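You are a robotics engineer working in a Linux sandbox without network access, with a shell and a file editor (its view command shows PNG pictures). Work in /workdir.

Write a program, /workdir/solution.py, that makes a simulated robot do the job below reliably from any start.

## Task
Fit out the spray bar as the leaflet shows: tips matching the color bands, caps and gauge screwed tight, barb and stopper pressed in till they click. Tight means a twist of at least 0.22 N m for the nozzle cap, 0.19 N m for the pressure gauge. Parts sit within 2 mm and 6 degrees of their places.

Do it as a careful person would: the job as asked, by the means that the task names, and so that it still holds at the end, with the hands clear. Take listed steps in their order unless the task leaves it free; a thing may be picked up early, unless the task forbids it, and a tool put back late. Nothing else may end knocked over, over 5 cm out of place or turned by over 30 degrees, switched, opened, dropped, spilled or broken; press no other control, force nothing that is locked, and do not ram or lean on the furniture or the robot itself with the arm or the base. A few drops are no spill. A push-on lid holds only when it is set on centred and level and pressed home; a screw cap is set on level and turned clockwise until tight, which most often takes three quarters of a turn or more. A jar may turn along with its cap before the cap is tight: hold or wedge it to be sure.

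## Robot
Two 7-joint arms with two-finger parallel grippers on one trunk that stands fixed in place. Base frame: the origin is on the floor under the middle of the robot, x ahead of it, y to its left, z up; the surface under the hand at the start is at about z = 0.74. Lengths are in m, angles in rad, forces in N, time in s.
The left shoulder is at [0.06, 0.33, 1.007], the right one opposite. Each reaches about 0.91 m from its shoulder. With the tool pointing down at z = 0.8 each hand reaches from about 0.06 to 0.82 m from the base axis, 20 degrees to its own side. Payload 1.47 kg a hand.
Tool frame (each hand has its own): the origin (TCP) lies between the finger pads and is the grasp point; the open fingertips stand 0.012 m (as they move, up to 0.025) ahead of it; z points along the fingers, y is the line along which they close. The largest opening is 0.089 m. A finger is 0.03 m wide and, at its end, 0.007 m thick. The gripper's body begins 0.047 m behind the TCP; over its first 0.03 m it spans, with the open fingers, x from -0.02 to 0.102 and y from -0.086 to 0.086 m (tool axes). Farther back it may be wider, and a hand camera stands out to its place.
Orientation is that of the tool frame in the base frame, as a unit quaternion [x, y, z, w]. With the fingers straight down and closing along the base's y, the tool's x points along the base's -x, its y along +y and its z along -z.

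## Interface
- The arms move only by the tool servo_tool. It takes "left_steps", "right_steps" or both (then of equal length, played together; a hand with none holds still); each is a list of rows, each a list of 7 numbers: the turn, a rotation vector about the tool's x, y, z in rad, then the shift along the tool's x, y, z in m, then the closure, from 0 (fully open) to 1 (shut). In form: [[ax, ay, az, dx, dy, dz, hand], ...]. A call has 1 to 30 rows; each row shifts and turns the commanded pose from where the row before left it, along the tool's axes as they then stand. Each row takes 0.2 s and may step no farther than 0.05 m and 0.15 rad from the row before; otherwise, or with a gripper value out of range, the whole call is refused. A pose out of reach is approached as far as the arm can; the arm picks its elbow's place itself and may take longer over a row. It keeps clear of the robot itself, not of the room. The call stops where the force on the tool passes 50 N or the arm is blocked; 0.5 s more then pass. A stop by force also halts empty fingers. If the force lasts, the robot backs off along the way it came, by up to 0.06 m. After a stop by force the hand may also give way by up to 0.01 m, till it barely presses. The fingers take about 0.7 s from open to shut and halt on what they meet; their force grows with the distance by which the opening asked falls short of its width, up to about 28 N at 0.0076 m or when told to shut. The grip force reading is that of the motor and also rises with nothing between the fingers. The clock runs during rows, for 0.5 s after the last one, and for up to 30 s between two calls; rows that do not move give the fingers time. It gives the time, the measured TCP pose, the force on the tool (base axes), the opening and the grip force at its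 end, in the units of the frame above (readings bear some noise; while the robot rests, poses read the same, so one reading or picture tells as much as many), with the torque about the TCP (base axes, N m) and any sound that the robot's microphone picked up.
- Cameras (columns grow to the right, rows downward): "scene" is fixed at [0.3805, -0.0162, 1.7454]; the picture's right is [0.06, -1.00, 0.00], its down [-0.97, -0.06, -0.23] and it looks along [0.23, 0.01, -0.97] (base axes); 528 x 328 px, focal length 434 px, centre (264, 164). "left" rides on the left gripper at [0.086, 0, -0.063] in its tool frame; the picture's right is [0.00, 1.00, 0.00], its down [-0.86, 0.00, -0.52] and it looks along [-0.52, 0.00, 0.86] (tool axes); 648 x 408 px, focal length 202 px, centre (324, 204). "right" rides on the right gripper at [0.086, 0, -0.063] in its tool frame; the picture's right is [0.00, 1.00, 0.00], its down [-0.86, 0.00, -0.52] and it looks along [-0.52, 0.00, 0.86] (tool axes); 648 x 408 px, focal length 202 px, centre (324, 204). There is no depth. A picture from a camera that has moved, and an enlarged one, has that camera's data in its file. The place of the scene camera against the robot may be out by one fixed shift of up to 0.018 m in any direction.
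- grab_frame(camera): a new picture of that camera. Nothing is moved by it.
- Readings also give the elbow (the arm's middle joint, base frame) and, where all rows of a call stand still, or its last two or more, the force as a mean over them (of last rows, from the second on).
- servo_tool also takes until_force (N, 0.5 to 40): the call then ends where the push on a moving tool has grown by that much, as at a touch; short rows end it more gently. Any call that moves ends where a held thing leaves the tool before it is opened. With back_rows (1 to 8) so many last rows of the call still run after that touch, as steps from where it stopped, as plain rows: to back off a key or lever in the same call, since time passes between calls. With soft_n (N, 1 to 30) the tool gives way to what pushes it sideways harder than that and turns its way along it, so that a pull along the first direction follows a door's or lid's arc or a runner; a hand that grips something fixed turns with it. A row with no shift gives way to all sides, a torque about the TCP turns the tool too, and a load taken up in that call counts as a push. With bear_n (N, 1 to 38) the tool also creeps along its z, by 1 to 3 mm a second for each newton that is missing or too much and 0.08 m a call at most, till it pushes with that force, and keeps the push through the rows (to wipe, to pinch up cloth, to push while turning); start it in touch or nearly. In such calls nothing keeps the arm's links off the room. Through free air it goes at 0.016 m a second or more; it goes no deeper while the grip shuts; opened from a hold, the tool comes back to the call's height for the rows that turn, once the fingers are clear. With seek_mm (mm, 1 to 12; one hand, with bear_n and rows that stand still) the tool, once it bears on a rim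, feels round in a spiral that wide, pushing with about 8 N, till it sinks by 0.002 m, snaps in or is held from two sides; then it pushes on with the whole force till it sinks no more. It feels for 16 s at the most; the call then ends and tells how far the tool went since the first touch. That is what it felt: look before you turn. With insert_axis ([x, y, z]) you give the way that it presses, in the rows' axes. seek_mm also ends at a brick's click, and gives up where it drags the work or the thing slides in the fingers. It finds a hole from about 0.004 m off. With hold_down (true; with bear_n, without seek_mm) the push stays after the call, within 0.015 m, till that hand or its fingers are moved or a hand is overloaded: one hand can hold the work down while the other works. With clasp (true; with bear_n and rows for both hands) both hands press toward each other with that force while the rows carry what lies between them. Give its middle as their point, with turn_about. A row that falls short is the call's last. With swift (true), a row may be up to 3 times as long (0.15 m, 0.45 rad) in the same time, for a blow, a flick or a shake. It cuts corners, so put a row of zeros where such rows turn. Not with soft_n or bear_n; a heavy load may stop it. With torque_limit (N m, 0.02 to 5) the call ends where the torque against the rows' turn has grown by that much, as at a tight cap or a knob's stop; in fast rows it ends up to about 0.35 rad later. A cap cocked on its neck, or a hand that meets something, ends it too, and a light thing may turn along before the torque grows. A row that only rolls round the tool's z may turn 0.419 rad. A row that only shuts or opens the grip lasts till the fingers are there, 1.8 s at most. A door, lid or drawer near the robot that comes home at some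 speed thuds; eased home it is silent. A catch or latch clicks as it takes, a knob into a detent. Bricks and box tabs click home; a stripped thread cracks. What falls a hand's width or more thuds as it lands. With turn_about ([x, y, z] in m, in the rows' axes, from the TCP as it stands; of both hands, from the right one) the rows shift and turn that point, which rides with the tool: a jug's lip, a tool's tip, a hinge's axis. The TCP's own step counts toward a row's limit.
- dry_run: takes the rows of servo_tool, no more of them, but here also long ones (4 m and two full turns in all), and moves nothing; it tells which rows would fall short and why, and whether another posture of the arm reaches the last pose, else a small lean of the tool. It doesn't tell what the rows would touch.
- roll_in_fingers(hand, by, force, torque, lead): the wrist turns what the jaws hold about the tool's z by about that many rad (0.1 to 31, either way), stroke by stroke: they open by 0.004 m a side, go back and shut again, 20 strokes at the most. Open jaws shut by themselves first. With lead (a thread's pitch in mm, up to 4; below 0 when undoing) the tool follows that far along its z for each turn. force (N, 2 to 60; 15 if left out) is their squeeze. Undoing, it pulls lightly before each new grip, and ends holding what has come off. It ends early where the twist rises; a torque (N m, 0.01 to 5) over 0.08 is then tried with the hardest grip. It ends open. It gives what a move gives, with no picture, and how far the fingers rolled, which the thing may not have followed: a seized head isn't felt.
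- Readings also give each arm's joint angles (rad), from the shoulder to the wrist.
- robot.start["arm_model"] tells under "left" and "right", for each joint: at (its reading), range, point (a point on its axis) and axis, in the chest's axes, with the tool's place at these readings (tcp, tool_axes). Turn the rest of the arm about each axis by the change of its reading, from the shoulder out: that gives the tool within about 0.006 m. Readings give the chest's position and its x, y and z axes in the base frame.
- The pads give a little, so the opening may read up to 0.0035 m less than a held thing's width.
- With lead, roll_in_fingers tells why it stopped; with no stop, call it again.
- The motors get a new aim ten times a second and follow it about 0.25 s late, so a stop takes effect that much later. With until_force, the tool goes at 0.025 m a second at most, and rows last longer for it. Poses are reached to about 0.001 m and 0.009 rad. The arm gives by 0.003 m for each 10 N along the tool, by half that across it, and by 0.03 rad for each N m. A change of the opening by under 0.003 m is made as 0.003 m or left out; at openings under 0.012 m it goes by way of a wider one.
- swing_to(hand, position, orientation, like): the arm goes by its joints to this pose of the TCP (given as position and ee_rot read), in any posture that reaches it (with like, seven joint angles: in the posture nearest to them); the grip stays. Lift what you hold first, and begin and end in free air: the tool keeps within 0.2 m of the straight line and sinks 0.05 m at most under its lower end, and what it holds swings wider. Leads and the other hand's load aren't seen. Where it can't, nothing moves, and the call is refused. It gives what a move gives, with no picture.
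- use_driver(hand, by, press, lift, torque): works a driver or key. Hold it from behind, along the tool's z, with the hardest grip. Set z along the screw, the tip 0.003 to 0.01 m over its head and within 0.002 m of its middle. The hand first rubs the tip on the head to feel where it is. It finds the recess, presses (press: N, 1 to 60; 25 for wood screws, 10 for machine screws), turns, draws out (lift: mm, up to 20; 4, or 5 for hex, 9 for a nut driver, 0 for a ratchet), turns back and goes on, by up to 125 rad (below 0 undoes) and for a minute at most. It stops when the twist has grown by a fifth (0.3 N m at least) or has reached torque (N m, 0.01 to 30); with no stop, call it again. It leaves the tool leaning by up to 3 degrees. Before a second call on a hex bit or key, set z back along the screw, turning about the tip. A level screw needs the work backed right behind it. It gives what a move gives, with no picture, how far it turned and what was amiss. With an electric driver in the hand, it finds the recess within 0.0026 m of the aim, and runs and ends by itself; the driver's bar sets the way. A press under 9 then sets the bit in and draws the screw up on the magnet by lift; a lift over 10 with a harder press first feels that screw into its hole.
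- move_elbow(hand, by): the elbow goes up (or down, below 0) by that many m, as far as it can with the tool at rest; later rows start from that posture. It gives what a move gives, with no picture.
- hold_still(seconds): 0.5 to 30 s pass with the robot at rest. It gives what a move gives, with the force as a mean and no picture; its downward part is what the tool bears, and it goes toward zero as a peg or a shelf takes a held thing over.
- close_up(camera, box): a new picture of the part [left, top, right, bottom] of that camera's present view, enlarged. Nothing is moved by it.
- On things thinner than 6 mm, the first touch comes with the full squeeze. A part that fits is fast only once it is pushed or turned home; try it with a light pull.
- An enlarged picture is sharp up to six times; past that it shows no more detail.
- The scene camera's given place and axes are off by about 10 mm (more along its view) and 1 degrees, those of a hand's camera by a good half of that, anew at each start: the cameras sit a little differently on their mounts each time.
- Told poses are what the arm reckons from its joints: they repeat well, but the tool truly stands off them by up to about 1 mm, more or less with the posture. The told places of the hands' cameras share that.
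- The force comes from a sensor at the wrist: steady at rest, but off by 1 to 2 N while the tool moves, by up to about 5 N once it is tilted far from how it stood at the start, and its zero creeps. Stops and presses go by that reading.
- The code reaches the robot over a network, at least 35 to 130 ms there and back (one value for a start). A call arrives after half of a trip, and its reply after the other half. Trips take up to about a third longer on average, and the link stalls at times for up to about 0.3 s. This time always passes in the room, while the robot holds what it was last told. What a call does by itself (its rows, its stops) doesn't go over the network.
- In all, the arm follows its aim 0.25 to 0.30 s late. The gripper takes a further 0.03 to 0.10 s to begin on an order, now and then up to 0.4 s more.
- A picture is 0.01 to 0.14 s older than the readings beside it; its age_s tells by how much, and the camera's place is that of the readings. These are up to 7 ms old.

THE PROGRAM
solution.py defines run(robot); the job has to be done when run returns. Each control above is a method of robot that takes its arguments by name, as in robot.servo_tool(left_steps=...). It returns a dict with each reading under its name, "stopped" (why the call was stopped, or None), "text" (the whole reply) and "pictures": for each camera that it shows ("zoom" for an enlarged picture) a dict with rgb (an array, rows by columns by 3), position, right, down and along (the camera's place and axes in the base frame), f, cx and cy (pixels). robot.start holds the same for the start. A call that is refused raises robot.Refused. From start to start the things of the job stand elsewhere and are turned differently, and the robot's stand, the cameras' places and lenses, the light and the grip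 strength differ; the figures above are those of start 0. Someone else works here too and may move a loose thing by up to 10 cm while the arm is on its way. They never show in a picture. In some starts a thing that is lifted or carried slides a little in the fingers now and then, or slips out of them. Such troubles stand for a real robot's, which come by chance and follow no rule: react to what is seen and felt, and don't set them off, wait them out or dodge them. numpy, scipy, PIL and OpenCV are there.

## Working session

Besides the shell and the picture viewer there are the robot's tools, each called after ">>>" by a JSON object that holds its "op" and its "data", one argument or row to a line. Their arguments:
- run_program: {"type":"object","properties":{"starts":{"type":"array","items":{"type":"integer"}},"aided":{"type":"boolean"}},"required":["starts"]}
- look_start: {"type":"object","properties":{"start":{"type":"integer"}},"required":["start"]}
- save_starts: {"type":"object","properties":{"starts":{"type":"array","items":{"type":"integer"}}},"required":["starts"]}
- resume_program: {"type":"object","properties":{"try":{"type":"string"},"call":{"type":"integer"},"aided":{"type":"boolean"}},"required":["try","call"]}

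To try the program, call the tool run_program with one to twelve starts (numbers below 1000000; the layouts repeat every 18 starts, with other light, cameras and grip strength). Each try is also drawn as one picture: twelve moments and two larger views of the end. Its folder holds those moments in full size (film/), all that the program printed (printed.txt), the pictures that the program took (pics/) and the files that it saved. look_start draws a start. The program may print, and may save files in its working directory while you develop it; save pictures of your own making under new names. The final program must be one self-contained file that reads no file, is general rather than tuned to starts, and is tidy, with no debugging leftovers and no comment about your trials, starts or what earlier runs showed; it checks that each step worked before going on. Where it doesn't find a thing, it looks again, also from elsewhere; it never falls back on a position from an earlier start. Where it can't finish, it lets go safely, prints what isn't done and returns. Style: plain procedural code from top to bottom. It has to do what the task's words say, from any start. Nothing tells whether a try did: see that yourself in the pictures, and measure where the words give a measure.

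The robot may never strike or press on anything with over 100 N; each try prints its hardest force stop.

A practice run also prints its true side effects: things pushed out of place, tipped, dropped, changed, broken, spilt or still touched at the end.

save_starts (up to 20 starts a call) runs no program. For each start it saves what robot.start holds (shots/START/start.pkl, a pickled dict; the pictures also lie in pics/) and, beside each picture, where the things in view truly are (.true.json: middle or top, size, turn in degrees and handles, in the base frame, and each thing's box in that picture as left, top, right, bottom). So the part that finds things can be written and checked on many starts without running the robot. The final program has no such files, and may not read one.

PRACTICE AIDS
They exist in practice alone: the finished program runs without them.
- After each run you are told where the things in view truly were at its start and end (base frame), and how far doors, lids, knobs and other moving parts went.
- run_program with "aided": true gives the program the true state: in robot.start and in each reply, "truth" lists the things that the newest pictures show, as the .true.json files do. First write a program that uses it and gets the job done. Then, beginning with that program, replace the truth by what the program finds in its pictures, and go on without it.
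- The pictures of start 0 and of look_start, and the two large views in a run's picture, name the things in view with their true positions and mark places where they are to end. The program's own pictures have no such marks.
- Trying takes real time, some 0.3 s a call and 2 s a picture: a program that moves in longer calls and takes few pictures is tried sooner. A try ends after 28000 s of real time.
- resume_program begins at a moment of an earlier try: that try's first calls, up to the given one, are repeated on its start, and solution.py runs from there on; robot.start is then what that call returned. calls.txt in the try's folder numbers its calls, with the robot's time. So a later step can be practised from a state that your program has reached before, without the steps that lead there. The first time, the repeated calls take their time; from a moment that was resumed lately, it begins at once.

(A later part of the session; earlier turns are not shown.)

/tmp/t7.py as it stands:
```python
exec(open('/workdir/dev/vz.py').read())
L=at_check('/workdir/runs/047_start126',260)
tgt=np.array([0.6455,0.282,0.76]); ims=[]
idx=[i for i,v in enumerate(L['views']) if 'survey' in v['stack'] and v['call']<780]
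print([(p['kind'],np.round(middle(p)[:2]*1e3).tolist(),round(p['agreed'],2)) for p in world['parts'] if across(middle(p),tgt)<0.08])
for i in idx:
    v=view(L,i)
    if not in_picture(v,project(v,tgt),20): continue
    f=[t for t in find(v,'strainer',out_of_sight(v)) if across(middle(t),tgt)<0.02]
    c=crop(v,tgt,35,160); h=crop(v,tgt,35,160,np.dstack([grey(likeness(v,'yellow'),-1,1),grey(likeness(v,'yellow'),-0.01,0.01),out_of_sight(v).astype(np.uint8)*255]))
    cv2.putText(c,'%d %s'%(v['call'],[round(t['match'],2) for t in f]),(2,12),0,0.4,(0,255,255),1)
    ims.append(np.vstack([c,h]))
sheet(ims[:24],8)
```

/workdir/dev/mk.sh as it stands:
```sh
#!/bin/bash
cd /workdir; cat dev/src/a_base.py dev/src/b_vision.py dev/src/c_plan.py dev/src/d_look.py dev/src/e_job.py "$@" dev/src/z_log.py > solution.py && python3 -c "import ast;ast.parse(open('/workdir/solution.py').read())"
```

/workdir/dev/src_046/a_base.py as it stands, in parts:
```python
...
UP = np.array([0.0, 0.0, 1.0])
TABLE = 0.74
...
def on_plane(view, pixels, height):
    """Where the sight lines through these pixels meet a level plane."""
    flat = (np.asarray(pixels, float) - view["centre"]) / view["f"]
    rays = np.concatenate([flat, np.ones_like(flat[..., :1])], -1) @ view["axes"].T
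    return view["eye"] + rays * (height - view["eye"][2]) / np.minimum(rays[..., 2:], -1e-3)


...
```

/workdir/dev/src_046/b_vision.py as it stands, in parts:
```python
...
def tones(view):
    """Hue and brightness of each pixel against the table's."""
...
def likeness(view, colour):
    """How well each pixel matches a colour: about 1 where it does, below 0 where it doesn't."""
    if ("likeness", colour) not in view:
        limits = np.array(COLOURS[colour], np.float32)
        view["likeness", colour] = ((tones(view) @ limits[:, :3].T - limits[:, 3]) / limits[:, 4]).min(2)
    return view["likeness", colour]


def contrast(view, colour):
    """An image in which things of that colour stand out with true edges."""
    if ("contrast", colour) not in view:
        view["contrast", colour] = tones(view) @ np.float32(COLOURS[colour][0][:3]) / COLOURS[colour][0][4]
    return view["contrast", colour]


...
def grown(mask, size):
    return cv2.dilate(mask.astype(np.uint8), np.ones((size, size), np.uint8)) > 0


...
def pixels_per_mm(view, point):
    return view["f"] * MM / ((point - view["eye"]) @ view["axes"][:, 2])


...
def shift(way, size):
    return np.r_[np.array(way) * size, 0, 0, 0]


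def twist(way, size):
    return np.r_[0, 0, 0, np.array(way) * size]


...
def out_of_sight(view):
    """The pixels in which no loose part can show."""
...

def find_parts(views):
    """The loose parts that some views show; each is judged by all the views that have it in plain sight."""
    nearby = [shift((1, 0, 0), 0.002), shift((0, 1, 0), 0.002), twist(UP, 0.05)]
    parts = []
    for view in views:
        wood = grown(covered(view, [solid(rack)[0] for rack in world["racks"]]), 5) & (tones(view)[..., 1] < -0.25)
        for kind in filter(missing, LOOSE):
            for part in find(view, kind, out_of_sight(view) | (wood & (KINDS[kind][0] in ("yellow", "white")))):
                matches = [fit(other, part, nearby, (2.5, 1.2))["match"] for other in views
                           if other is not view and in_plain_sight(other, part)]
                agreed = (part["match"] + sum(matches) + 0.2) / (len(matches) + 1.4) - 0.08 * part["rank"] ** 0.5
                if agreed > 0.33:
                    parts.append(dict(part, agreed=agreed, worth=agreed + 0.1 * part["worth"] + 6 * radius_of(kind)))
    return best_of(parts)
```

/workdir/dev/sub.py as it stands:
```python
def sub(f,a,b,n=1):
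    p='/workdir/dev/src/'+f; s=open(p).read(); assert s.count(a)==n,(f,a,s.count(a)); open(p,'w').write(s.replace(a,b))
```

```bash
cd /workdir && sed -n 360,700p dev/src/e_job.py
```

```text
    Returns how far over its seat it stays, or None if it is not felt there.
    """
    hand, pose = plan_tamping(port, top_of(kind))
    put_to_work(hand)
    pose = unwound(hand, (pose[0] + level(pose[1]) * aside, *pose[1:]))
    above = raised(pose, 0.012 - min(0, top_of(kind)))
    come_down(hand, above, pose)
    set_jaws(hand, 0)
    settle(hand, above, 0.6 * MM, 2)
    felt = move_upright(hand, pose[0][2] - (3 if kind == "gasket" else 8) * MM, 4.0, 15 * MM) or kind == "gasket"
    over = press(hand, force, 2.4, soft_n=3.0) - pose[0][2] if felt else None
    note("tamp", felt and over / MM, (tool_pose(hand)[0] - pose[0])[:2] / MM, np.degrees(pose[1:]), world["heard"])
    glide(hand, raised(aim(hand), 0.015))
    return over


def press_home(port, kind):
    """Seat a gasket, or press the barb or the stopper till it clicks; returns whether the part was there."""
    for force, aside in ((25.0, 0), (38.0, 0), (38.0, 2.5 * MM), (38.0, -2.5 * MM)):
        over = tamp(port, kind, force, aside)
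        if over is None:
            return False
        if over < 1.2 * MM if kind == "gasket" else "snap" in world["heard"]:
            return True
    raise Trouble("the %s does not go home" % kind)


def confirm(port, kind):
    """Check that a part is in its port, and press it home if it is a push fit; returns whether it is there."""
    port["holds"].append(seated(port, kind))
    if look_into(port, kind) and (kind not in PRESSED or press_home(port, kind)):
        return True
    port["holds"].pop()
    return False


# ---------------------------------------------------------------- screwing

PITCH = 1.45 * MM / (2 * np.pi)
# Per kind: the twist to reach, in N m, and the least turn after which it may come.
THREADS = {"cap": (0.33, 250 * DEG), "gauge": (0.3, 800 * DEG)}


def twist_on(hand, port):
    """The torque about a port's axis that the wrist reads, counterclockwise from above."""
    lever = tool_pose(hand)[0] - port["foot"]
    return (reading(hand, "wrist_torque") + np.cross(lever, reading(hand, "wrist_force")))[2]


def as_measured(hand):
    """The pose in which the tool stands, and so the one in which it pushes least."""
    place, axes = tool_pose(hand)
    return place, aim(hand)[1] + wrap(np.arctan2(axes[0, 1], -axes[1, 1]) - aim(hand)[1]), aim(hand)[2]


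def turn_clockwise(hand, port, angle, dip):
    """Swing the tool about a port's axis, following the thread; returns whether the twist rose on the way."""
    start = raised(as_measured(hand), -dip)
    turns = -np.linspace(0, angle, int(angle / 0.1) + 2)[1:]
    poses = [raised(orbit(start, port["foot"], turn), turn * PITCH) for turn in turns]
    return any(follow(hand, poses[first:first + 7], free=False, torque_limit=0.2) for first in range(0, len(poses), 7))


def pull_tight(hand, port, wanted):
    """Turn on in small steps while the twist rises, till it is the wanted one; returns whether it got there."""
    slack = twist_on(hand, port)
    for step in range(14):
        follow(hand, [orbit(aim(hand), port["foot"], -2 * DEG)] * 2, free=False)
        torque = twist_on(hand, port) - slack
        if torque > wanted or step > 1 and torque < 0.08:
            break
    note("pull", step, torque)
    return torque > wanted


def regrip(hand, port, home, heading):
    """Swing the open jaws round the part to that heading and shut them again."""
    pose = raised(orbit(home, port["foot"], heading - home[1]), -max(0, port["turned"]) * PITCH)
    turns = np.linspace(aim(hand)[1] - heading, 0, int(abs(aim(hand)[1] - heading) / 0.12) + 2)[1:]
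    follow(hand, [orbit(pose, port["foot"], turn) for turn in turns])
    settle(hand, pose, MM, 1)
    set_jaws(hand, 0)
    if not holding(hand):
        raise Trouble("the %s is no longer on its port" % arms[hand]["held"]["kind"])


def unscrew(hand, port, home, stroke):
    """Turn a part back off its thread; ends holding it."""
    while port["turned"] > -0.5:
        set_jaws(hand, arms[hand]["held"]["width"] + 9 * MM)
        regrip(hand, port, home, stroke[1])
        start, turns = as_measured(hand), np.linspace(0, stroke[0] - stroke[1], 24)[1:]
        follow(hand, [raised(orbit(start, port["foot"], turn), turn * PITCH) for turn in turns], free=False)
        port["turned"] -= turns[-1]


def screw_in(hand, port, plan):
    """Set the held cap or gauge on its thread and turn it clockwise, stroke by stroke, till it is tight."""
    kind, width = arms[hand]["held"]["kind"], arms[hand]["held"]["width"]
    wanted, least_turn = THREADS[kind]
    feed(hand, port, 6 * MM if kind == "cap" else 4 * MM, seat_of(kind)[0] + MM, 10.0)
    home, most_turn = raised(aim(hand), port["turned"] * PITCH), port["turned"] + least_turn + 4 * np.pi
    stroke = np.array(plan["stroke"]) + home[1] - plan["put"][1]
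    while port["turned"] < most_turn:
        start, tight = aim(hand)[1], False
        while not tight and aim(hand)[1] > stroke[1] + 5 * DEG:
            if turn_clockwise(hand, port, aim(hand)[1] - stroke[1], 2.5 * MM * (port["turned"] < np.pi)):
                tight = pull_tight(hand, port, wanted)
        port["turned"] += start - aim(hand)[1]
        loaded = twist_on(hand, port)
        set_jaws(hand, width + 9 * MM)
        note("turn", np.degrees(port["turned"]), (tool_pose(hand)[0] - home[0])[2] / MM, depth_in(hand, port) / MM, loaded - twist_on(hand, port), tight, world["heard"])
        if tight and loaded - twist_on(hand, port) > 0.85 * wanted:
            if port["turned"] > least_turn:
                port["holds"].append(seated(port, kind))
                return let_go(hand)
            unscrew(hand, port, home, stroke)
            raise Trouble("the %s was cocked on its thread" % kind)
        regrip(hand, port, home, stroke[0])
    raise Trouble("the %s does not get tight" % kind)


def screw_on(port, kind):
    """Take hold of a cap or gauge that already stands on its port, and screw it tight."""
    part = seated(port, kind)
    part["foot"] = part["foot"] + UP * 3 * MM
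    plan = plan_fitting(part, port)
    if not plan:
        raise Trouble("the %s cannot be gripped on its port" % kind)
    hand, plan["pick"] = plan["hand"], raised(plan["put"], 3 * MM)
    arms[hand]["failed"].append(plan["put"])
    port["holds"].append(part)
    put_to_work(hand)
    grasp(part, plan, *stroke_ends(port, plan))
    port["holds"].pop()
    screw_in(hand, port, plan)


# ---------------------------------------------------------------- the job

def best_plan(kind, port):
    """The known part of that kind that is best taken next, and the plan to fit it or to move it to a better place."""
    parts = [part for part in world["parts"] if part["kind"] == kind]
    parts = sorted(parts, key=lambda part: -part["agreed"])[:missing(kind)]
    toward_inlet = port["foot"] - world["ports"][-1]["foot"]
    parts.sort(key=lambda part: (middle(part) - port["foot"]) @ toward_inlet, reverse=True)
    choices = []
    for part in parts:
        choices.append((part, plan_fitting(part, port) or {"cost": np.inf}))
        if choices[-1][1]["cost"] < 4:
            break
    part, plan = min(choices, key=lambda choice: choice[1]["cost"], default=(None, {}))
    if part is None or not part.get("close") or plan["cost"] < 4:
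        return part, plan
    for part, _ in sorted(choices, key=lambda choice: choice[0] is not part):
        relay = plan_relay(part, port) or plan_pinch(part)
        if relay and relay["cost"] + 0.5 < plan["cost"]:
            return part, relay
        if "hand" in plan:
            break
    return part, plan


def rethink(kind):
    """Where too many of another kind are seen, take the likeliest for one of this kind; returns whether one was."""
    kinds = [part["kind"] for part in world["parts"]]
    doubts = [(part["worth"] - rival["worth"], number, rival) for number, part in enumerate(world["parts"])
              if part.get("close") and kinds.count(part["kind"]) > missing(part["kind"])
              for rival in part["rivals"] if rival["kind"] == kind != part["kind"]]
    lead, number, rival = min(doubts, key=lambda doubt: doubt[0], default=(np.inf, None, None))
    if lead < 0.2:
        world["parts"][number] = dict(rival, close=True, rivals=[])
    return lead < 0.2


def choose(kind, port):
    """A closely seen part of that kind with its plan, or None after the table has been searched from all sides.

    From afar, parts of one colour may be taken for each other, so these get a close look as well.
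    """
    for offset in SURVEYS + (None,):
        for _ in range(8):
            part, plan = best_plan(kind, port)
            if part and part.get("close") and "hand" in plan:
                return part, plan
            doubtful = [other for other in [part] * bool(part) + world["parts"]
                        if not other.get("close") and KINDS[other["kind"]][0] == KINDS[kind][0]]
            if doubtful:
                look_closely(hand_for(middle(doubtful[0]), plan.get("hand", world["at work"])), doubtful[0])
            elif part or not rethink(kind):
                break
        note("TROUBLE none", kind, part and middle(part))
        if offset:
            look_again(offset, port["foot"])
    return None


def make_safe():
    """Put down what the hand still holds, unless that is fast in a port, and raise the open hand.

    Returns whether it has put a part down.
    """
    hand = world["at work"]
    ask("hold_still", seconds=1.0)
    take_stock(hand)
    for spot in free_spots() if gripping(hand) else ():
        try:
            if move_upright(hand, aim(hand)[0][2] + 0.02, 9.0, 0.02):
                break
            part = in_the_hand(hand)
            move = np.r_[spot - middle(part)[:2], TABLE - np.concatenate(solid(part))[:, 2].min()]
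            turn = outward(hand, np.r_[spot, 0]) - aim(hand)[1]
            put = orbit((aim(hand)[0] + move, *aim(hand)[1:]), np.r_[spot, 0], turn)
            set_down(hand, dict(part, foot=part["foot"] + move), put)
            return True
        except Trouble:
            note("TROUBLE safe")
            take_stock(hand)
            if not gripping(hand):
                break
    if gripping(hand):
        move_upright(hand, TABLE, 3.0)
    let_go(hand)
    return False


def bring(kind, port):
    """Take a part of that kind to its port, by way of the table where one grip will not do, and put it in.

    Returns whether there was such a part to be had.
    """
    for _ in range(5):
        choice = choose(kind, port)
        if not choice:
            return False
        part, plan = choice
        hand = plan["hand"]
        note("PLAN", kind, middle(part)[:2] / MM, round(np.degrees(np.arccos(part["axes"][2, 2].clip(-1, 1)))), "relay" * ("rest" in plan), hand, plan["cost"], np.degrees([plan["pick"][1], plan["pick"][2], plan["put"][1], plan["put"][2]]), plan["grip"].get("lowest", 0) / MM, plan["grip"].get("ahead", 0) / MM, plan["grip"].get("cover", 0.0))
        pick_up(part, plan)
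        if "rest" in plan:
            set_down(hand, plan["rest"], unwound(hand, plan["put"]))
            continue
        present(hand, port, plan)
        if kind in SCREWED:
            port["turned"] = 0.0
            screw_in(hand, port, plan)
        else:
            put_in(hand, port)
        return True
    raise Trouble("the %s cannot be brought into a good pose" % kind)


def recover(kind, port):
    """After a mishap, free the hand and find the part; if it is in its port, finish it there and return True."""
    spot = tool_pose(world["at work"])[0]
    if make_safe():
        return False
    if kind in SCREWED and look_into(port, kind):
        screw_on(port, kind)
        return True
    if kind not in SCREWED and confirm(port, kind):
        return True
    look_again(SURVEYS[0], spot)
    return False


def fit_part(kind, port):
    """Fit one part and check it, trying again after a mishap; returns whether it is fitted."""
    world.update(heard="", askew=0)
    for attempt in range(10):
        try:
            if attempt and recover(kind, port):
                return True
            if not bring(kind, port):
                print("No %s was found within reach." % kind)
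                return False
            if kind in SCREWED or confirm(port, kind):
                return True
            raise Trouble("it is not seen in its port")
        except MISHAPS as trouble:
            print("The %s is not fitted yet: %s." % (kind, trouble))
            note("TROUBLE ", trouble, tool_pose(world["at work"])[0])
            port["holds"] = [part for part in port["holds"] if part["kind"] != kind]
    return False


def begin(robot):
    """Calibrate the cameras, take in the table and feel its height."""
    world.update({"robot": robot, "readings": robot.start, "at work": None, "heard": ""})
    for hand in SIDE:
        picture = robot.start["pictures"][hand]
        lens = {"f": picture["f"], "centre": np.array([picture["cx"], picture["cy"]]),
                "size": np.array(picture["rgb"].shape[1::-1])}
        arms[hand] = {"aim": (None, -np.pi * SIDE[hand], 0.0), "closure": 0.0, "held": None, "failed": [],
                      "lens": lens, "eye": CAMERA_PLACE, "eye_axes": CAMERA_AXES, "calibrated": False,
                      "height error": 0.0}
        take_stock(hand)
    for offset in SURVEYS:
        try:
            take_in_the_table(offset)
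            break
        except MISHAPS as trouble:
            print("Looking again from elsewhere: %s." % trouble)
    if "parts" not in world:
        raise Trouble("the bar and its parts were not found")
    for hand in both_hands():
        feel_the_table(hand)


def do_the_job():
    """Fit the parts in the leaflet's order, up to the first that cannot be fitted."""
    for kind, port in steps():
        if is_fitted(kind, port):
            continue
        checkpoint(tag=kind)
        if not fit_part(kind, port):
            return


def withdraw():
    """Leave both hands empty and clear of the work."""
    for hand in both_hands():
        for _ in range(2):
            try:
                if arms[hand]["held"]:
                    make_safe()
                park(hand)
                break
            except MISHAPS:
                take_stock(hand)


def run(robot):
    try:
        begin(robot)
        do_the_job()
    except MISHAPS as trouble:
        print("Stopped:", trouble)
    withdraw()
    undone = [kind for kind, port in steps() if not is_fitted(kind, port)] if "ports" in world else ["all parts"]
    print("Not fitted: " + ", ".join(undone) if undone else "All parts are fitted.")
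```

```bash
cd /workdir && cat dev/vz.py && cat dev/src/z_log.py
```

```text
import sys; sys.path.insert(0,'/workdir/dev')
from lg import *; from mont import mont
import time
for _f in ('a_base','b_vision'): exec(open('/workdir/dev/src/%s.py'%_f).read())
def draw(v,things,im=None,col=(0,255,255),txt=True):
    im=bgr(v) if im is None else im
    for t in things:
        P,n=outline_of(v,t)
        for p in project(v,P): cv2.circle(im,(int(p[0]*16-8),int(p[1]*16-8)),8,col,-1,cv2.LINE_AA,4)
        if txt and len(P):
            p=project(v,P).max(0); cv2.putText(im,'%s %.2f'%(t['kind'][:5],t.get('match',0)),(int(p[0])-20,int(p[1])+8),0,0.38,(255,255,255),1,cv2.LINE_AA)
    return im
def survey_views(d):
    L=load(d)
    for h in SIDE:
        arms[h]=dict(L['arms'][h]); 
        own=[view(L,i) for i,v in [(i,v) for i,v in enumerate(L['views']) if v['f']<400 and 'calibrate' not in v['stack']][:6] if v['hand']==h]
        arms[h]['table']=np.median(np.concatenate([chroma(v['rgb']).reshape(-1,2) for v in own]),0)
    return L,[view(L,i) for i,v in enumerate(L['views']) if v['f']<400 and 'calibrate' not in v['stack']][:7]
exec(open('/workdir/dev/src/c_plan.py').read())
def setup(d):
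    L,vs=survey_views(d); world['racks']=[]; world['at work']='left'
    world['leaflet']=find_leaflet(vs[:6]); world['racks']=find_racks(vs[:6]); world['bar'],world['ports']=find_ports(vs,*find_stands(vs[:6]))
    world['parts']=find_parts(vs)
    return L,vs
def short(p):
    if not p: return 'NONE'
    g=p['grip']
    return '%s c%.1f lean %d/%d/%d head %d/%d ahead %.0f low %.1f w %.0f cov %.2f str %d'%(p['hand'][0],p['cost'],*np.degrees([p['pick'][2],g['lean'],p['put'][2],p['pick'][1],p['put'][1]]).round(),g['ahead']*1e3,g['lowest']*1e3,g['width']*1e3,g['cover'],round(np.degrees(p['stroke'][0]-p['stroke'][1])))
def at_check(d,call=None):
    L=load(d); ks=[k for k in sorted(L['chk']) if call is None or k<=call]; w,a,e=pickle.loads(L['chk'][ks[-1]])
    world.update(w); arms.update({h:dict(L['arms'][h]) for h in SIDE}); return L
def crop(v,pt,mm,size,im=None):
    im=bgr(v) if im is None else im; c=project(v,np.array(pt)); s=size/(2*mm*pixels_per_mm(v,np.array(pt)))
    return cv2.warpAffine(im,np.array([[s,0,size/2-s*(c[0]-.5)],[0,s,size/2-s*(c[1]-.5)]]),(size,size),flags=cv2.INTER_CUBIC)
def sheet(ims,cols,f='/workdir/v/a.png'):
    ims=[im if im.ndim==3 else cv2.cvtColor(im,cv2.COLOR_GRAY2BGR) for im in ims]; ims+= [ims[0]*0]*(-len(ims)%cols)
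    cv2.imwrite(f,np.vstack([np.hstack(ims[i:i+cols]) for i in range(0,len(ims),cols)]))
def grey(a,lo,hi): return (np.clip((a-lo)/(hi-lo),0,1)*255).astype(np.uint8)


# ================= DEV ONLY =================
import pickle as _pk, time as _time, traceback as _tb, base64 as _b64, zlib as _zl, copy as _cp
_LOG=[]; _VIEWS=[]; _NP=[0]; _NOTES=[]; _CHK={}
def note(*a):
    _NOTES.append(' '.join(str(x) for x in ['%4.0f'%world['readings']['clock'],len(_LOG)]+[(np.round(x,2 if np.ndim(x)==0 else 1)+0.0).tolist() if isinstance(x,(float,np.ndarray,np.floating)) else x for x in a]))
    if a[0]=='TROUBLE': print(_NOTES[-1][:90].replace('TROUBLE ',''))
def checkpoint(**extra):
    _CHK[len(_LOG)]=_pk.dumps(({k:v for k,v in world.items() if k not in('robot','readings','grips','skins')},arms,extra))
def restore(robot):
    w,a,extra=_pk.loads(_zl.decompress(_b64.b64decode(_STATE)))
    [x.setdefault("height error",0.0) for x in a.values()]
    world.update(w); arms.update(a); world.update(robot=robot,readings=robot.start)
    return extra
_ask=ask
def ask(control, **a):
    try: r=_ask(control, **a)
    except Exception as e:
        _LOG.append((control,a,{'text':'REFUSED '+str(e),'_pics':{}})); raise
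    rec={k:v for k,v in r.items() if k not in('pictures',)}
    rec['_pics']={c:{k:v for k,v in p.items() if k!='rgb'} for c,p in (r.get('pictures') or {}).items()}
    if rec['_pics']: rec['_n']=_NP[0]; _NP[0]+=1
    _LOG.append((control,a,rec)); return r
_take_view=take_view
def take_view(hand, box):
    v=_take_view(hand, box)
    import sys
    f=sys._getframe(1); names=[]
    while f and len(names)<4: names.append(f.f_code.co_name); f=f.f_back
    v['n']=_NP[0]-1
    _VIEWS.append(dict({k:x for k,x in v.items() if k!='rgb'},call=len(_LOG),stack=names))
    return v
def _dump(robot):
    st={k:v for k,v in robot.start.items() if k!='pictures'}
    st['pictures']={c:{k:v for k,v in p.items() if k!='rgb'} for c,p in (robot.start.get('pictures') or {}).items()}
    _pk.dump(dict(log=_LOG,views=_VIEWS,start=st,notes=_NOTES,arms=arms,chk=_CHK),open('log.pkl','wb')); open('notes.txt','w').write('\n'.join(_NOTES)+'\n')
_run=run
def run(robot):
    try: _run(robot)
    except Exception: _NOTES.append(_tb.format_exc()); print('CRASH',_tb.format_exc()[-100:])
    finally: _dump(robot)
```

```bash
cd /workdir && python3 /tmp/t7.py && sed -n 1,320p dev/src/c_plan.py
```

```text
[('gasket', [589.0, 269.0], 0.81), ('gasket', [589.0, 319.0], 0.76)]


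# ---------------------------------------------------------------- choosing how to take and place a part

# Per kind, in mm: how deep its foot ends under the port's rim, and how far over its foot the fingers
# must stay to let it in.
SEATS = {"strainer": (33.3, 17), "gasket": (6.7, -1), "tip": (2.7, 5.5), "cap": (12.5, 1), "gauge": (10, 16),
         "barb": (14, 15), "stopper": (12.5, 7)}
# Per kind: the tilts at which it may be let go on the table, each with the tilt that it then takes.
RELEASES = {"strainer": ((0, 0), (83, 83), (110, 83)), "gasket": ((0, 0), (30, 0)),
            "tip": ((0, 0), (28, 0), (101, 101)), "cap": ((0, 0), (35, 0), (90, 90)),
            "gauge": ((0, 0), (50, 50), (90, 90)), "barb": ((0, 0), (97, 97)), "stopper": ((0, 0), (90, 90))}
SCREWED, PRESSED = ("cap", "gauge"), ("gasket", "barb", "stopper")
JAW_ROOM = 6 * MM
MARGINS = (0, 2, 4, 7)
HEADINGS = np.arange(-180, 180, 10) * DEG
# Distances from shoulder to wrist, and what speaks against each.
STRAIN = (0.22, 0.24, 0.33, 0.4, 0.6, 0.637, 0.6371, 0.643, 0.6431), (1e3, 3, 1.2, 0, 0, 1.5, 5, 6, 1e3)


def seat_of(kind):
    return np.array(SEATS[kind.split()[-1]]) * MM


def grips_for(kind):
    """The sound ways to hold a kind of part between the pads.

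    Each has the tool's lean while the part is upright, the part's foot in the tool frame, the width
    held, how well the pads cover it, and the height of the fingers' lowest corner over the foot.
    """
    known = world.setdefault("grips", {})
    if kind not in known:
        pieces = [(np.abs(piece[:, 0]).max(), piece[:, 2].min(), piece[:, 2].max())
                  for piece in KINDS[kind][1] + KINDS[kind][2]]
        grid = np.meshgrid(np.arange(-180, 180, 5) * DEG, np.arange(-28, 29, 2) * MM, np.arange(-45.5, 50) * MM)
        lean, ahead, lowest = (values.reshape(-1, 1) for values in grid)
        high = lowest + finger_drop(lean, fingertip(2 * radius_of(kind)))
        width, cover, tip = np.zeros((3, len(lean)))

        def depth(s, h, end):
            """For each grip, how far within the pads' edge a point of the part lies."""
            x = (s - ahead) * np.cos(lean) + (h - high) * np.sin(lean)
            z = (s - ahead) * np.sin(lean) - (h - high) * np.cos(lean)
            return np.minimum(0.015 - np.abs(x), np.minimum(end - 0.001 - z, z - end + 0.037))

        for radius, bottom, top in sorted(pieces, key=lambda piece: (piece[0], piece[2] - piece[1])):
            end = fingertip(2 * radius)
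            section = np.meshgrid(np.linspace(-radius, radius, 7), (bottom, top))
            touched = (depth(section[0].ravel(), section[1].ravel(), end) > -1.5 * MM).any(1)
            enough = min(3 * MM, 0.3 * (top - bottom) + 1e-9)
            held = np.clip(depth(0, np.linspace(bottom, top, 7)[1:-1], end) / enough, 0, 1).mean(1)
            touched |= held > 0
            width[touched], tip[touched] = 2 * radius, end
            cover[touched] = held[touched] * (top - bottom > 2.5 * MM)
        lean, ahead, high = lean[:, 0], ahead[:, 0], high[:, 0]
        foot = np.column_stack([-ahead * np.cos(lean) - high * np.sin(lean), np.zeros(len(lean)),
                                high * np.cos(lean) - ahead * np.sin(lean)])
        grips = {"lean": lean, "foot": foot, "width": width, "cover": cover, "tip": tip, "ahead": ahead,
                 "lowest": high - finger_drop(lean, tip)}
        known[kind] = {name: values[cover > 0.2] for name, values in grips.items()}
    return known[kind]


def finger_drop(lean, tip):
    """How far the fingers' lowest corner lies under the TCP."""
    return (tip - 0.5 * MM) * np.cos(lean) + 15.5 * MM * np.abs(np.sin(lean))


def skin(piece, spacing):
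    """Points all over a box."""
    low, high = piece.min(0), piece.max(0)
    marks = [np.linspace(a, b, int((b - a) / spacing) + 2) for a, b in zip(low, high)]
    points = np.stack(np.meshgrid(*marks), -1).reshape(-1, 3)
    return points[(np.isclose(points, low) | np.isclose(points, high)).any(1)]


def gripper_points(width):
    """Points on the fingers, shut on that width and opened, and points on the rest of the hand."""
    known = world.setdefault("skins", {})
    if width not in known:
        opened = gripper_pieces(width + JAW_ROOM)
        known[width] = (np.concatenate([skin(piece, 0.004) for piece in opened[:4] + gripper_pieces(width)[:2]]),
                        np.concatenate([skin(piece, 0.012) for piece in opened[4:]]))
    return known[width]


def obstacles(without):
    """The pieces of all that stands on the table, but for one loose part or one port's neck."""
    things = [thing for thing in world["racks"] + world["parts"] if thing is not without]
    pieces = [piece for thing in things for piece in solid(thing)]
    for peg in pegs():
        if without is None or across(peg["foot"], without["foot"]) > 3 * MM:
            pieces += placed(peg, PEG)
    fitted = fitted_pieces()
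    if without is not None and "holds" in without:
        fitted = [piece for piece in fitted
                  if across(piece.mean(0), without["foot"]) > 0.01 or piece[:, 2].max() < TABLE + 0.05]
    return pieces + fitted + world["leaflet"]


def height_maps(centre, pieces):
    """Heights around a place in cells of 1 mm, once for each of the margins."""
    corner = centre[:2] - 0.35
    heights = np.full((700, 700), TABLE, np.float32)
    for piece in sorted(pieces, key=lambda piece: piece[:, 2].max()):
        cells = np.round((piece[:, 1::-1] - corner[::-1]) / MM).astype(np.int32)
        cv2.fillConvexPoly(heights, cv2.convexHull(cells), float(piece[:, 2].max()))
    discs = [cv2.getStructuringElement(cv2.MORPH_ELLIPSE, (2 * margin + 1,) * 2) for margin in MARGINS]
    return corner, [cv2.dilate(heights, disc) for disc in discs]


def room_under(maps, margin, points):
    """For each set of points, the least height by which they clear what is under them."""
    corner, layers = maps
    cells = np.clip(np.round((points[..., :2] - corner) / MM).astype(int), 0, 699)
    return (points[..., 2] - layers[margin][cells[..., 0], cells[..., 1]]).min(-1)


def stances(thing):
    """The headings from which a thing can be held, each with the difference from its upright lean."""
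    axis = thing["axes"][:, 2]
    tilt, heading = np.arccos(np.clip(axis[2], -1, 1)), np.arctan2(axis[1], axis[0])
    if abs(axis[2]) > 0.995:
        return HEADINGS, np.full(len(HEADINGS), -tilt)
    return np.array([heading, heading + np.pi]), np.array([-tilt, tilt])


def can_stand(thing, grips, floor):
    """Which grips leave the tool at a workable lean with the fingers over the floor."""
    good = np.zeros(len(grips["lean"]), bool)
    for offset in set(stances(thing)[1]):
        lean = wrap(grips["lean"] + offset)
        height = thing["foot"][2] - grips["foot"][:, 0] * np.sin(lean) + grips["foot"][:, 2] * np.cos(lean)
        good |= (lean > -38 * DEG) & (lean < 68 * DEG) & (height - finger_drop(lean, grips["tip"]) > floor + 0.3 * MM)
    return good


def pose_costs(places, headings, leans, width, maps):
    """For each hand, what speaks against gripping something that wide in each of these tool poses."""
    axes = np.array([tool_axes(heading, lean) for heading, lean in zip(headings, leans)])
    fingers, body = (places[:, None] + points @ axes.transpose(0, 2, 1) for points in gripper_points(width))
    tight = [room_under(maps, margin, fingers) < 0.2 * MM for margin in range(4)]
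    cost = (np.select(tight, [1e3, 5.0, 2.0, 0.7], 0.0)
            + np.select([room_under(maps, margin, body) < margin * MM for margin in (1, 2)], [1e3, 5.0], 0.0)
            + np.interp(room_under(maps, 3, body), (0.002, 0.003, 0.012), (3, 1.5, 0))
            + 1e3 * ((leans < -38 * DEG) | (leans > 68 * DEG)))
    costs = {}
    for hand in SIDE:
        wrists = wrist_places(hand, places, axes)
        under_wrist = wrists[:, None] + np.r_[RING[::3] * 0.04 - UP * 0.05, [-UP * 0.065]]
        far_out = np.abs(wrists[:, 1]) > np.maximum(0.53, np.abs(places[:, 1]) + 0.05)
        askew = np.abs(wrap(headings - outward(hand, places.mean(0))))
        leaning_aside = np.maximum(leans, 0) * np.sin(np.minimum(askew, np.pi / 2)) ** 2 * (leans > 0.6)
        costs[hand] = (cost + np.interp(stretch(hand, places, axes), *STRAIN)
                       + 1e3 * (far_out | (room_under(maps, 3, under_wrist) < 0.008))
                       + 0.5 * askew + 2.0 * leaning_aside)
        for place, heading, lean in arms[hand]["failed"]:
            costs[hand] += 2.0 * ((np.linalg.norm(places - place, axis=1) < 0.02)
                                  & (np.abs(wrap(headings - heading)) + np.abs(leans - lean) < 16 * DEG))
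    return costs


def stance_costs(thing, grip, maps):
    """The tool poses that hold a thing with that grip, and their costs."""
    headings, offsets = stances(thing)
    leans = wrap(grip["lean"] + offsets)
    axes = np.array([tool_axes(heading, lean) for heading, lean in zip(headings, leans)])
    places = thing["foot"] - axes @ grip["foot"]
    return list(zip(places, headings, leans)), pose_costs(places, headings, leans, grip["width"], maps)


def stroke_around(costs, best):
    """How many heading steps are free on either side of the best one, up to 60 degrees."""
    return [next((step for step in range(6) if costs[(best + way * (step + 1)) % len(costs)] > 5), 6)
            for way in (1, -1)]


def plan_move(part, goal, port=None, hands=tuple(SIDE)):
    """The best hand, grip and tool poses to bring a part to a goal pose, or None."""
    kind = part["kind"]
    grips = grips_for(kind)
    depth, least = seat_of(kind)
    usable = can_stand(part, grips, floor_at(middle(part))) & can_stand(goal, grips, TABLE)
    base = 4 * (1 - grips["cover"]) + np.abs(grips["ahead"]) / 0.03
    if port:
        usable &= (grips["lowest"] >= least) & (grips["lean"] > -1 * DEG)
        base += np.abs(grips["lean"] - 32 * DEG) / (20 * DEG)
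        if kind == "strainer":
            base += np.maximum(0, least + 0.003 - grips["lowest"]) / 0.003
        elif kind != "gasket":
            base += (grips["lowest"] - least) / 0.02
        if kind in SCREWED:
            base += np.maximum(0, grips["lean"] - 45 * DEG) / (6 * DEG)
    else:
        base += np.abs(wrap(grips["lean"] + stances(part)[1][0])) / (90 * DEG)
    here, there = height_maps(part["foot"], obstacles(part)), height_maps(goal["foot"], obstacles(port or part))
    best, tried = {"cost": 15.0}, set()
    for index in np.flatnonzero(usable)[np.argsort(base[usable])]:
        grip = {name: values[index] for name, values in grips.items()}
        spacing = 0.004 if grip["cover"] > 0.6 else 0.002
        alike = (grip["lean"], round(grip["ahead"] / spacing), round(grip["lowest"] / 0.003))
        if base[index] >= best["cost"] or len(tried) > 900:
            break
        if alike in tried:
            continue
        tried.add(alike)
        picks, pick_costs = stance_costs(part, grip, here)
        if min(pick_costs[hand].min() for hand in hands) + base[index] >= best["cost"]:
            continue
        sunk = 0 if not port else depth if kind in SCREWED else min(depth, grip["lowest"] - 0.001)
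        puts, put_costs = stance_costs(dict(goal, foot=goal["foot"] - UP * sunk), grip, there)
        for hand in hands:
            pick, put = pick_costs[hand].argmin(), put_costs[hand].argmin()
            cost = base[index] + pick_costs[hand][pick] + put_costs[hand][put] + 0.5 * (hand != world["at work"])
            stroke = stroke_around(put_costs[hand], put) if port and kind in SCREWED else (6, 6)
            cost += np.interp(sum(stroke), (3, 4, 10), (1e3, 2, 0))
            if cost < best["cost"]:
                best = {"cost": cost, "hand": hand, "grip": grip, "pick": picks[pick], "put": puts[put],
                        "stroke": (puts[put][1] + stroke[0] * 10 * DEG, puts[put][1] - stroke[1] * 10 * DEG)}
    return best if "hand" in best else None


def plan_fitting(part, port):
    return plan_move(part, {"kind": part["kind"], "foot": port["foot"], "axes": np.eye(3)}, port)


def free_spots():
    """Three places on the bare table that both hands reach easily, the best first."""
    corner, layers = height_maps(np.array([0.5, 0.0]), obstacles(None))
    room = cv2.distanceTransform((layers[0] < TABLE + MM).astype(np.uint8), cv2.DIST_L2, 5) * MM
    spots = []
    for spot in np.mgrid[0.44:0.63:0.01, -0.26:0.27:0.01].reshape(2, -1).T:
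        row, column = ((spot - corner) / MM).astype(int)
        spots.append((min(room[row, column], 0.08) - 0.15 * across(spot, (0.53, 0)), spot))
    kept = []
    for _, spot in sorted(spots, key=lambda entry: -entry[0]):
        if len(kept) < 3 and all(across(spot, other) > 0.08 for other in kept):
            kept.append(spot)
    return kept


def rests_at(spot, kind):
    """Poses in which a part can be let go on a spot of the table, each with the pose in which it comes to rest."""
    for tilts in RELEASES[kind.split()[-1]]:
        for heading in np.array([0, 35, -35, 180, 145, -145]) * DEG if tilts[0] else (0,):
            poses = [resting(kind, tilt * DEG, heading, TABLE) for tilt in tilts]
            yield [dict(pose, foot=pose["foot"] + np.r_[spot - middle(pose)[:2], 0]) for pose in poses]


def plan_relay(part, port):
    """The best move to a free spot from which the part can be brought to its port, or None."""
    plans = []
    for spot in free_spots():
        for release, rest in rests_at(spot, part["kind"]):
            first = plan_move(part, release)
            if first:
                second = plan_fitting(rest, port)
                further = 15 + 5 * (abs(rest["axes"][2, 2] - part["axes"][2, 2]) < 0.1)
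                plans.append(dict(first, rest=rest, cost=first["cost"] + (second["cost"] if second else further)))
                if plans[-1]["cost"] < 4:
                    return plans[-1]
        if any(plan["cost"] < 8 for plan in plans):
            break
    return min(plans, key=lambda plan: plan["cost"], default=None)


def plan_tamping(port, top):
    """The hand and the pose that put the edge of the shut fingertips on a port's middle, that high over its rim."""
    headings, leans = (values.ravel() for values in np.meshgrid(HEADINGS[9:28], np.arange(30, 61, 5) * DEG))
    edge = (-14.5 * MM, 0, fingertip(0) - MM)
    places = port["foot"] + UP * top - np.array([tool_axes(*turn) @ edge for turn in zip(headings, leans)])
    costs = pose_costs(places, headings, leans, 0.0, height_maps(port["foot"], obstacles(port)))
    turns = np.abs(wrap(headings - aim(world["at work"])[1]))
    for hand in SIDE:
        costs[hand] += (leans - 30 * DEG) / (20 * DEG) + (hand != world["at work"]) + 0.6 * turns
    hand = min(SIDE, key=lambda hand: costs[hand].min())
    best = costs[hand].argmin()
    return hand, (places[best], headings[best], leans[best])


def plan_pinch(part):
    """For a crowded part: any hold across its middle by which it can be carried to a free spot, or None."""
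    centre, points, floor = middle(part), np.concatenate(solid(part)), floor_at(middle(part))
    here, spot = height_maps(centre, obstacles(part)), np.r_[free_spots()[0], centre[2] + TABLE - floor]
    grid = np.meshgrid(np.arange(-30, 61, 5) * DEG, np.arange(-12, 13, 3) * MM, np.arange(2, 21, 3) * MM)
    leans, sideways, back = (values.ravel() for values in grid)
    best = {"cost": 14.0}
    for heading in np.arange(-90, 91, 10) * DEG:
        spread = (points - centre) @ level(heading + np.pi / 2)
        width = round(np.ptp(spread), 3)
        tip = fingertip(width)
        pinched = centre + level(heading + np.pi / 2) * (spread.max() + spread.min()) / 2
        places = pinched - np.array([tool_axes(heading, lean) @ (x, 0, tip - z)
                                     for lean, x, z in zip(leans, sideways, back)])
        over = places[:, 2] - finger_drop(leans, tip) > floor + 0.5 * MM
        if not over.any():
            continue
        edge = np.minimum(0.015 - np.abs(sideways), back)[over]
        costs = pose_costs(places[over], np.full(over.sum(), heading), leans[over], width, here)
        for hand in SIDE:
            cost = costs[hand] + np.interp(edge, (0.002, 0.008), (4, 0)) + np.abs(leans[over]) + width / 0.04
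            if cost.min() < best["cost"]:
                index = np.flatnonzero(over)[cost.argmin()]
                best = {"cost": cost.min(), "hand": hand, "pick": (places[index], heading, leans[index]),
                        "grip": {"width": width, "tip": tip, "loose": True}}
    if "hand" not in best:
        return None
    ways = stances(part)[0]
    turn = np.clip(wrap(2 * (outward(best["hand"], spot) - ways[0])) / 2, -1.2, 1.2) if len(ways) == 2 else 0.0
    put = orbit((best["pick"][0] + spot - centre, *best["pick"][1:]), spot, turn)
    spin = Rotation.from_rotvec(UP * turn).as_matrix()
    return dict(best, put=put, rest=dict(part, foot=spot + spin @ (part["foot"] - centre), axes=spin @ part["axes"]))
```

View /workdir/v/a.png

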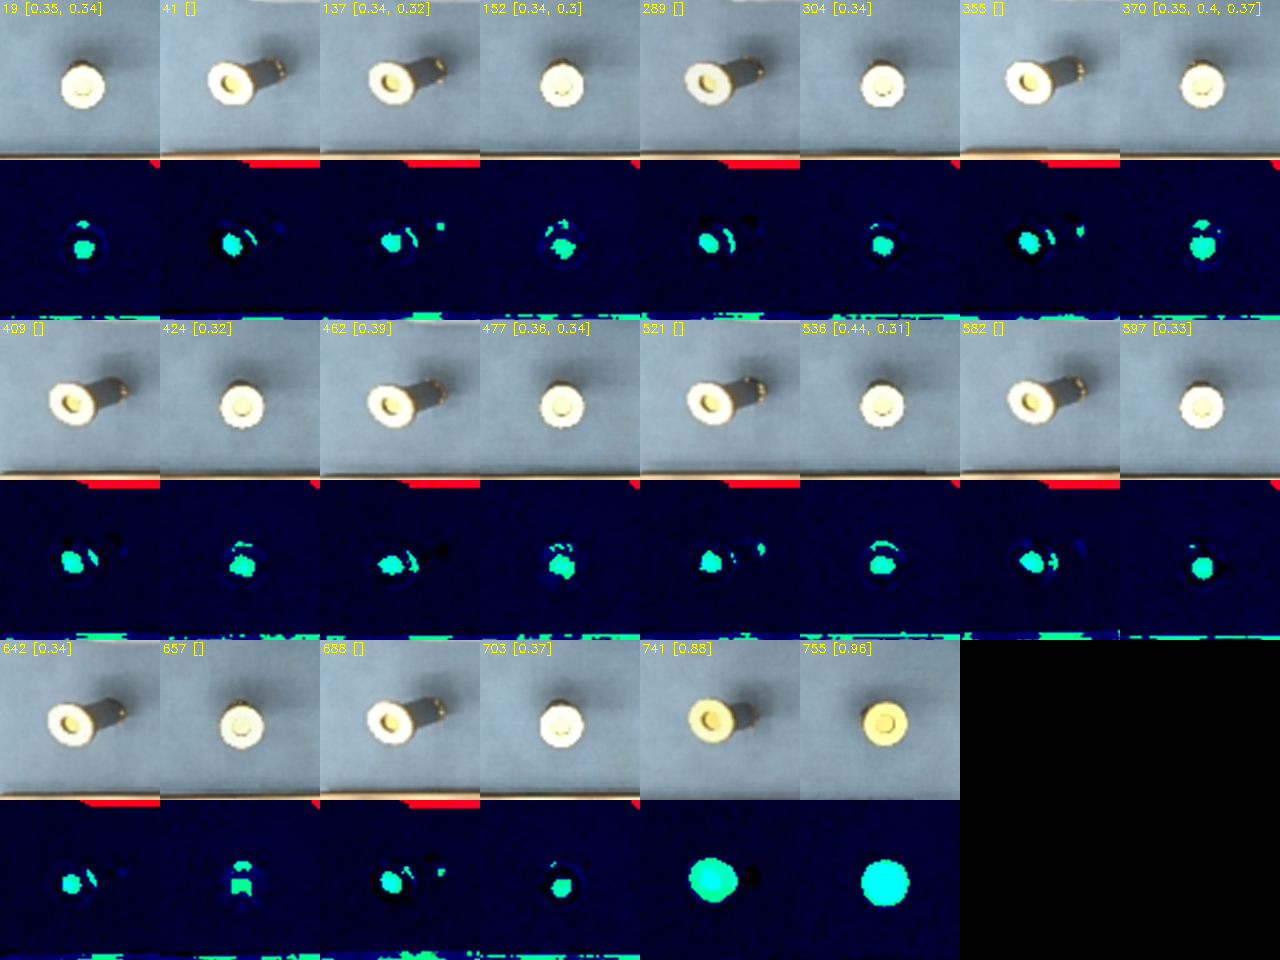

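```bash
cd /workdir && cat > /tmp/e1.py <<'EOF'
exec(open('/workdir/dev/sub.py').read())
sub('b_vision.py','''def find_parts(views):
    """The loose parts that some views show; each is judged by all the views that have it in plain sight."""
    nearby = [shift((1, 0, 0), 0.002), shift((0, 1, 0), 0.002), twist(UP, 0.05)]
    parts = []
    for view in views:
''','''def mend_glare(view):
    """Take a small bright patch with some yellow in it for yellow all over: it is brass that mirrors the light."""
    yellow = likeness(view, "yellow") > 0
    bright = (yellow | (likeness(view, "white") > 0)) & ~out_of_sight(view)
    count, labels, stats, centres = cv2.connectedComponentsWithStats(bright.astype(np.uint8))
    sizes = stats[:, cv2.CC_STAT_AREA]
    areas = sizes / pixels_per_mm(view, on_plane(view, centres, TABLE)) ** 2
    shares = np.bincount(labels[yellow], minlength=count) / sizes
    pale = (150 < areas) & (areas < 480) & (0.05 < shares) & (shares < 0.7)
    shine = grown(pale[labels] & bright, 3) * np.clip(tones(view)[..., 2] / 0.3, 0, 1)
    for image, least in ((contrast(view, "yellow"), 0), (likeness(view, "yellow"), 0.5)):
        np.maximum(image, shine, out=image, where=shine > least)


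def find_parts(views):
    """The loose parts that some views show; each is judged by all the views that have it in plain sight."""
    nearby = [shift((1, 0, 0), 0.002), shift((0, 1, 0), 0.002), twist(UP, 0.05)]
    parts = []
    for view in views:
        mend_glare(view)
    for view in views:
''')
EOF
python3 /tmp/e1.py && sed -i "s/    f=\[t for t in find(v,'strainer'/    mend_glare(v); f=[t for t in find(v,'strainer'/" /tmp/t7.py && python3 /tmp/t7.py; ls runs | tail -70 | tr '\n' ' '
```

```text
[('gasket', [589.0, 269.0], 0.81), ('gasket', [589.0, 319.0], 0.76)]
031_start72 031_start73 031_start74 031_start75 032_start64 033_start67 034_start75 035_start64 036_start76 036_start77 036_start78 036_start79 036_start80 036_start81 036_start82 036_start83 036_start84 036_start85 036_start86 036_start87 037_start80 038_start80 039_start88 039_start89 039_start90 039_start91 039_start92 039_start93 039_start94 039_start95 039_start96 039_start97 039_start98 039_start99 040_start91 041_start91 042_start91 043_start90 044_start100 044_start101 044_start102 044_start103 044_start104 044_start105 044_start106 044_start107 044_start108 044_start109 044_start110 044_start111 045_start106 045_start112 045_start113 045_start114 045_start115 045_start116 046_start117 046_start118 046_start119 046_start120 046_start121 046_start122 046_start123 046_start124 046_start125 046_start126 046_start127 046_start134 047_start119 047_start126 
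```

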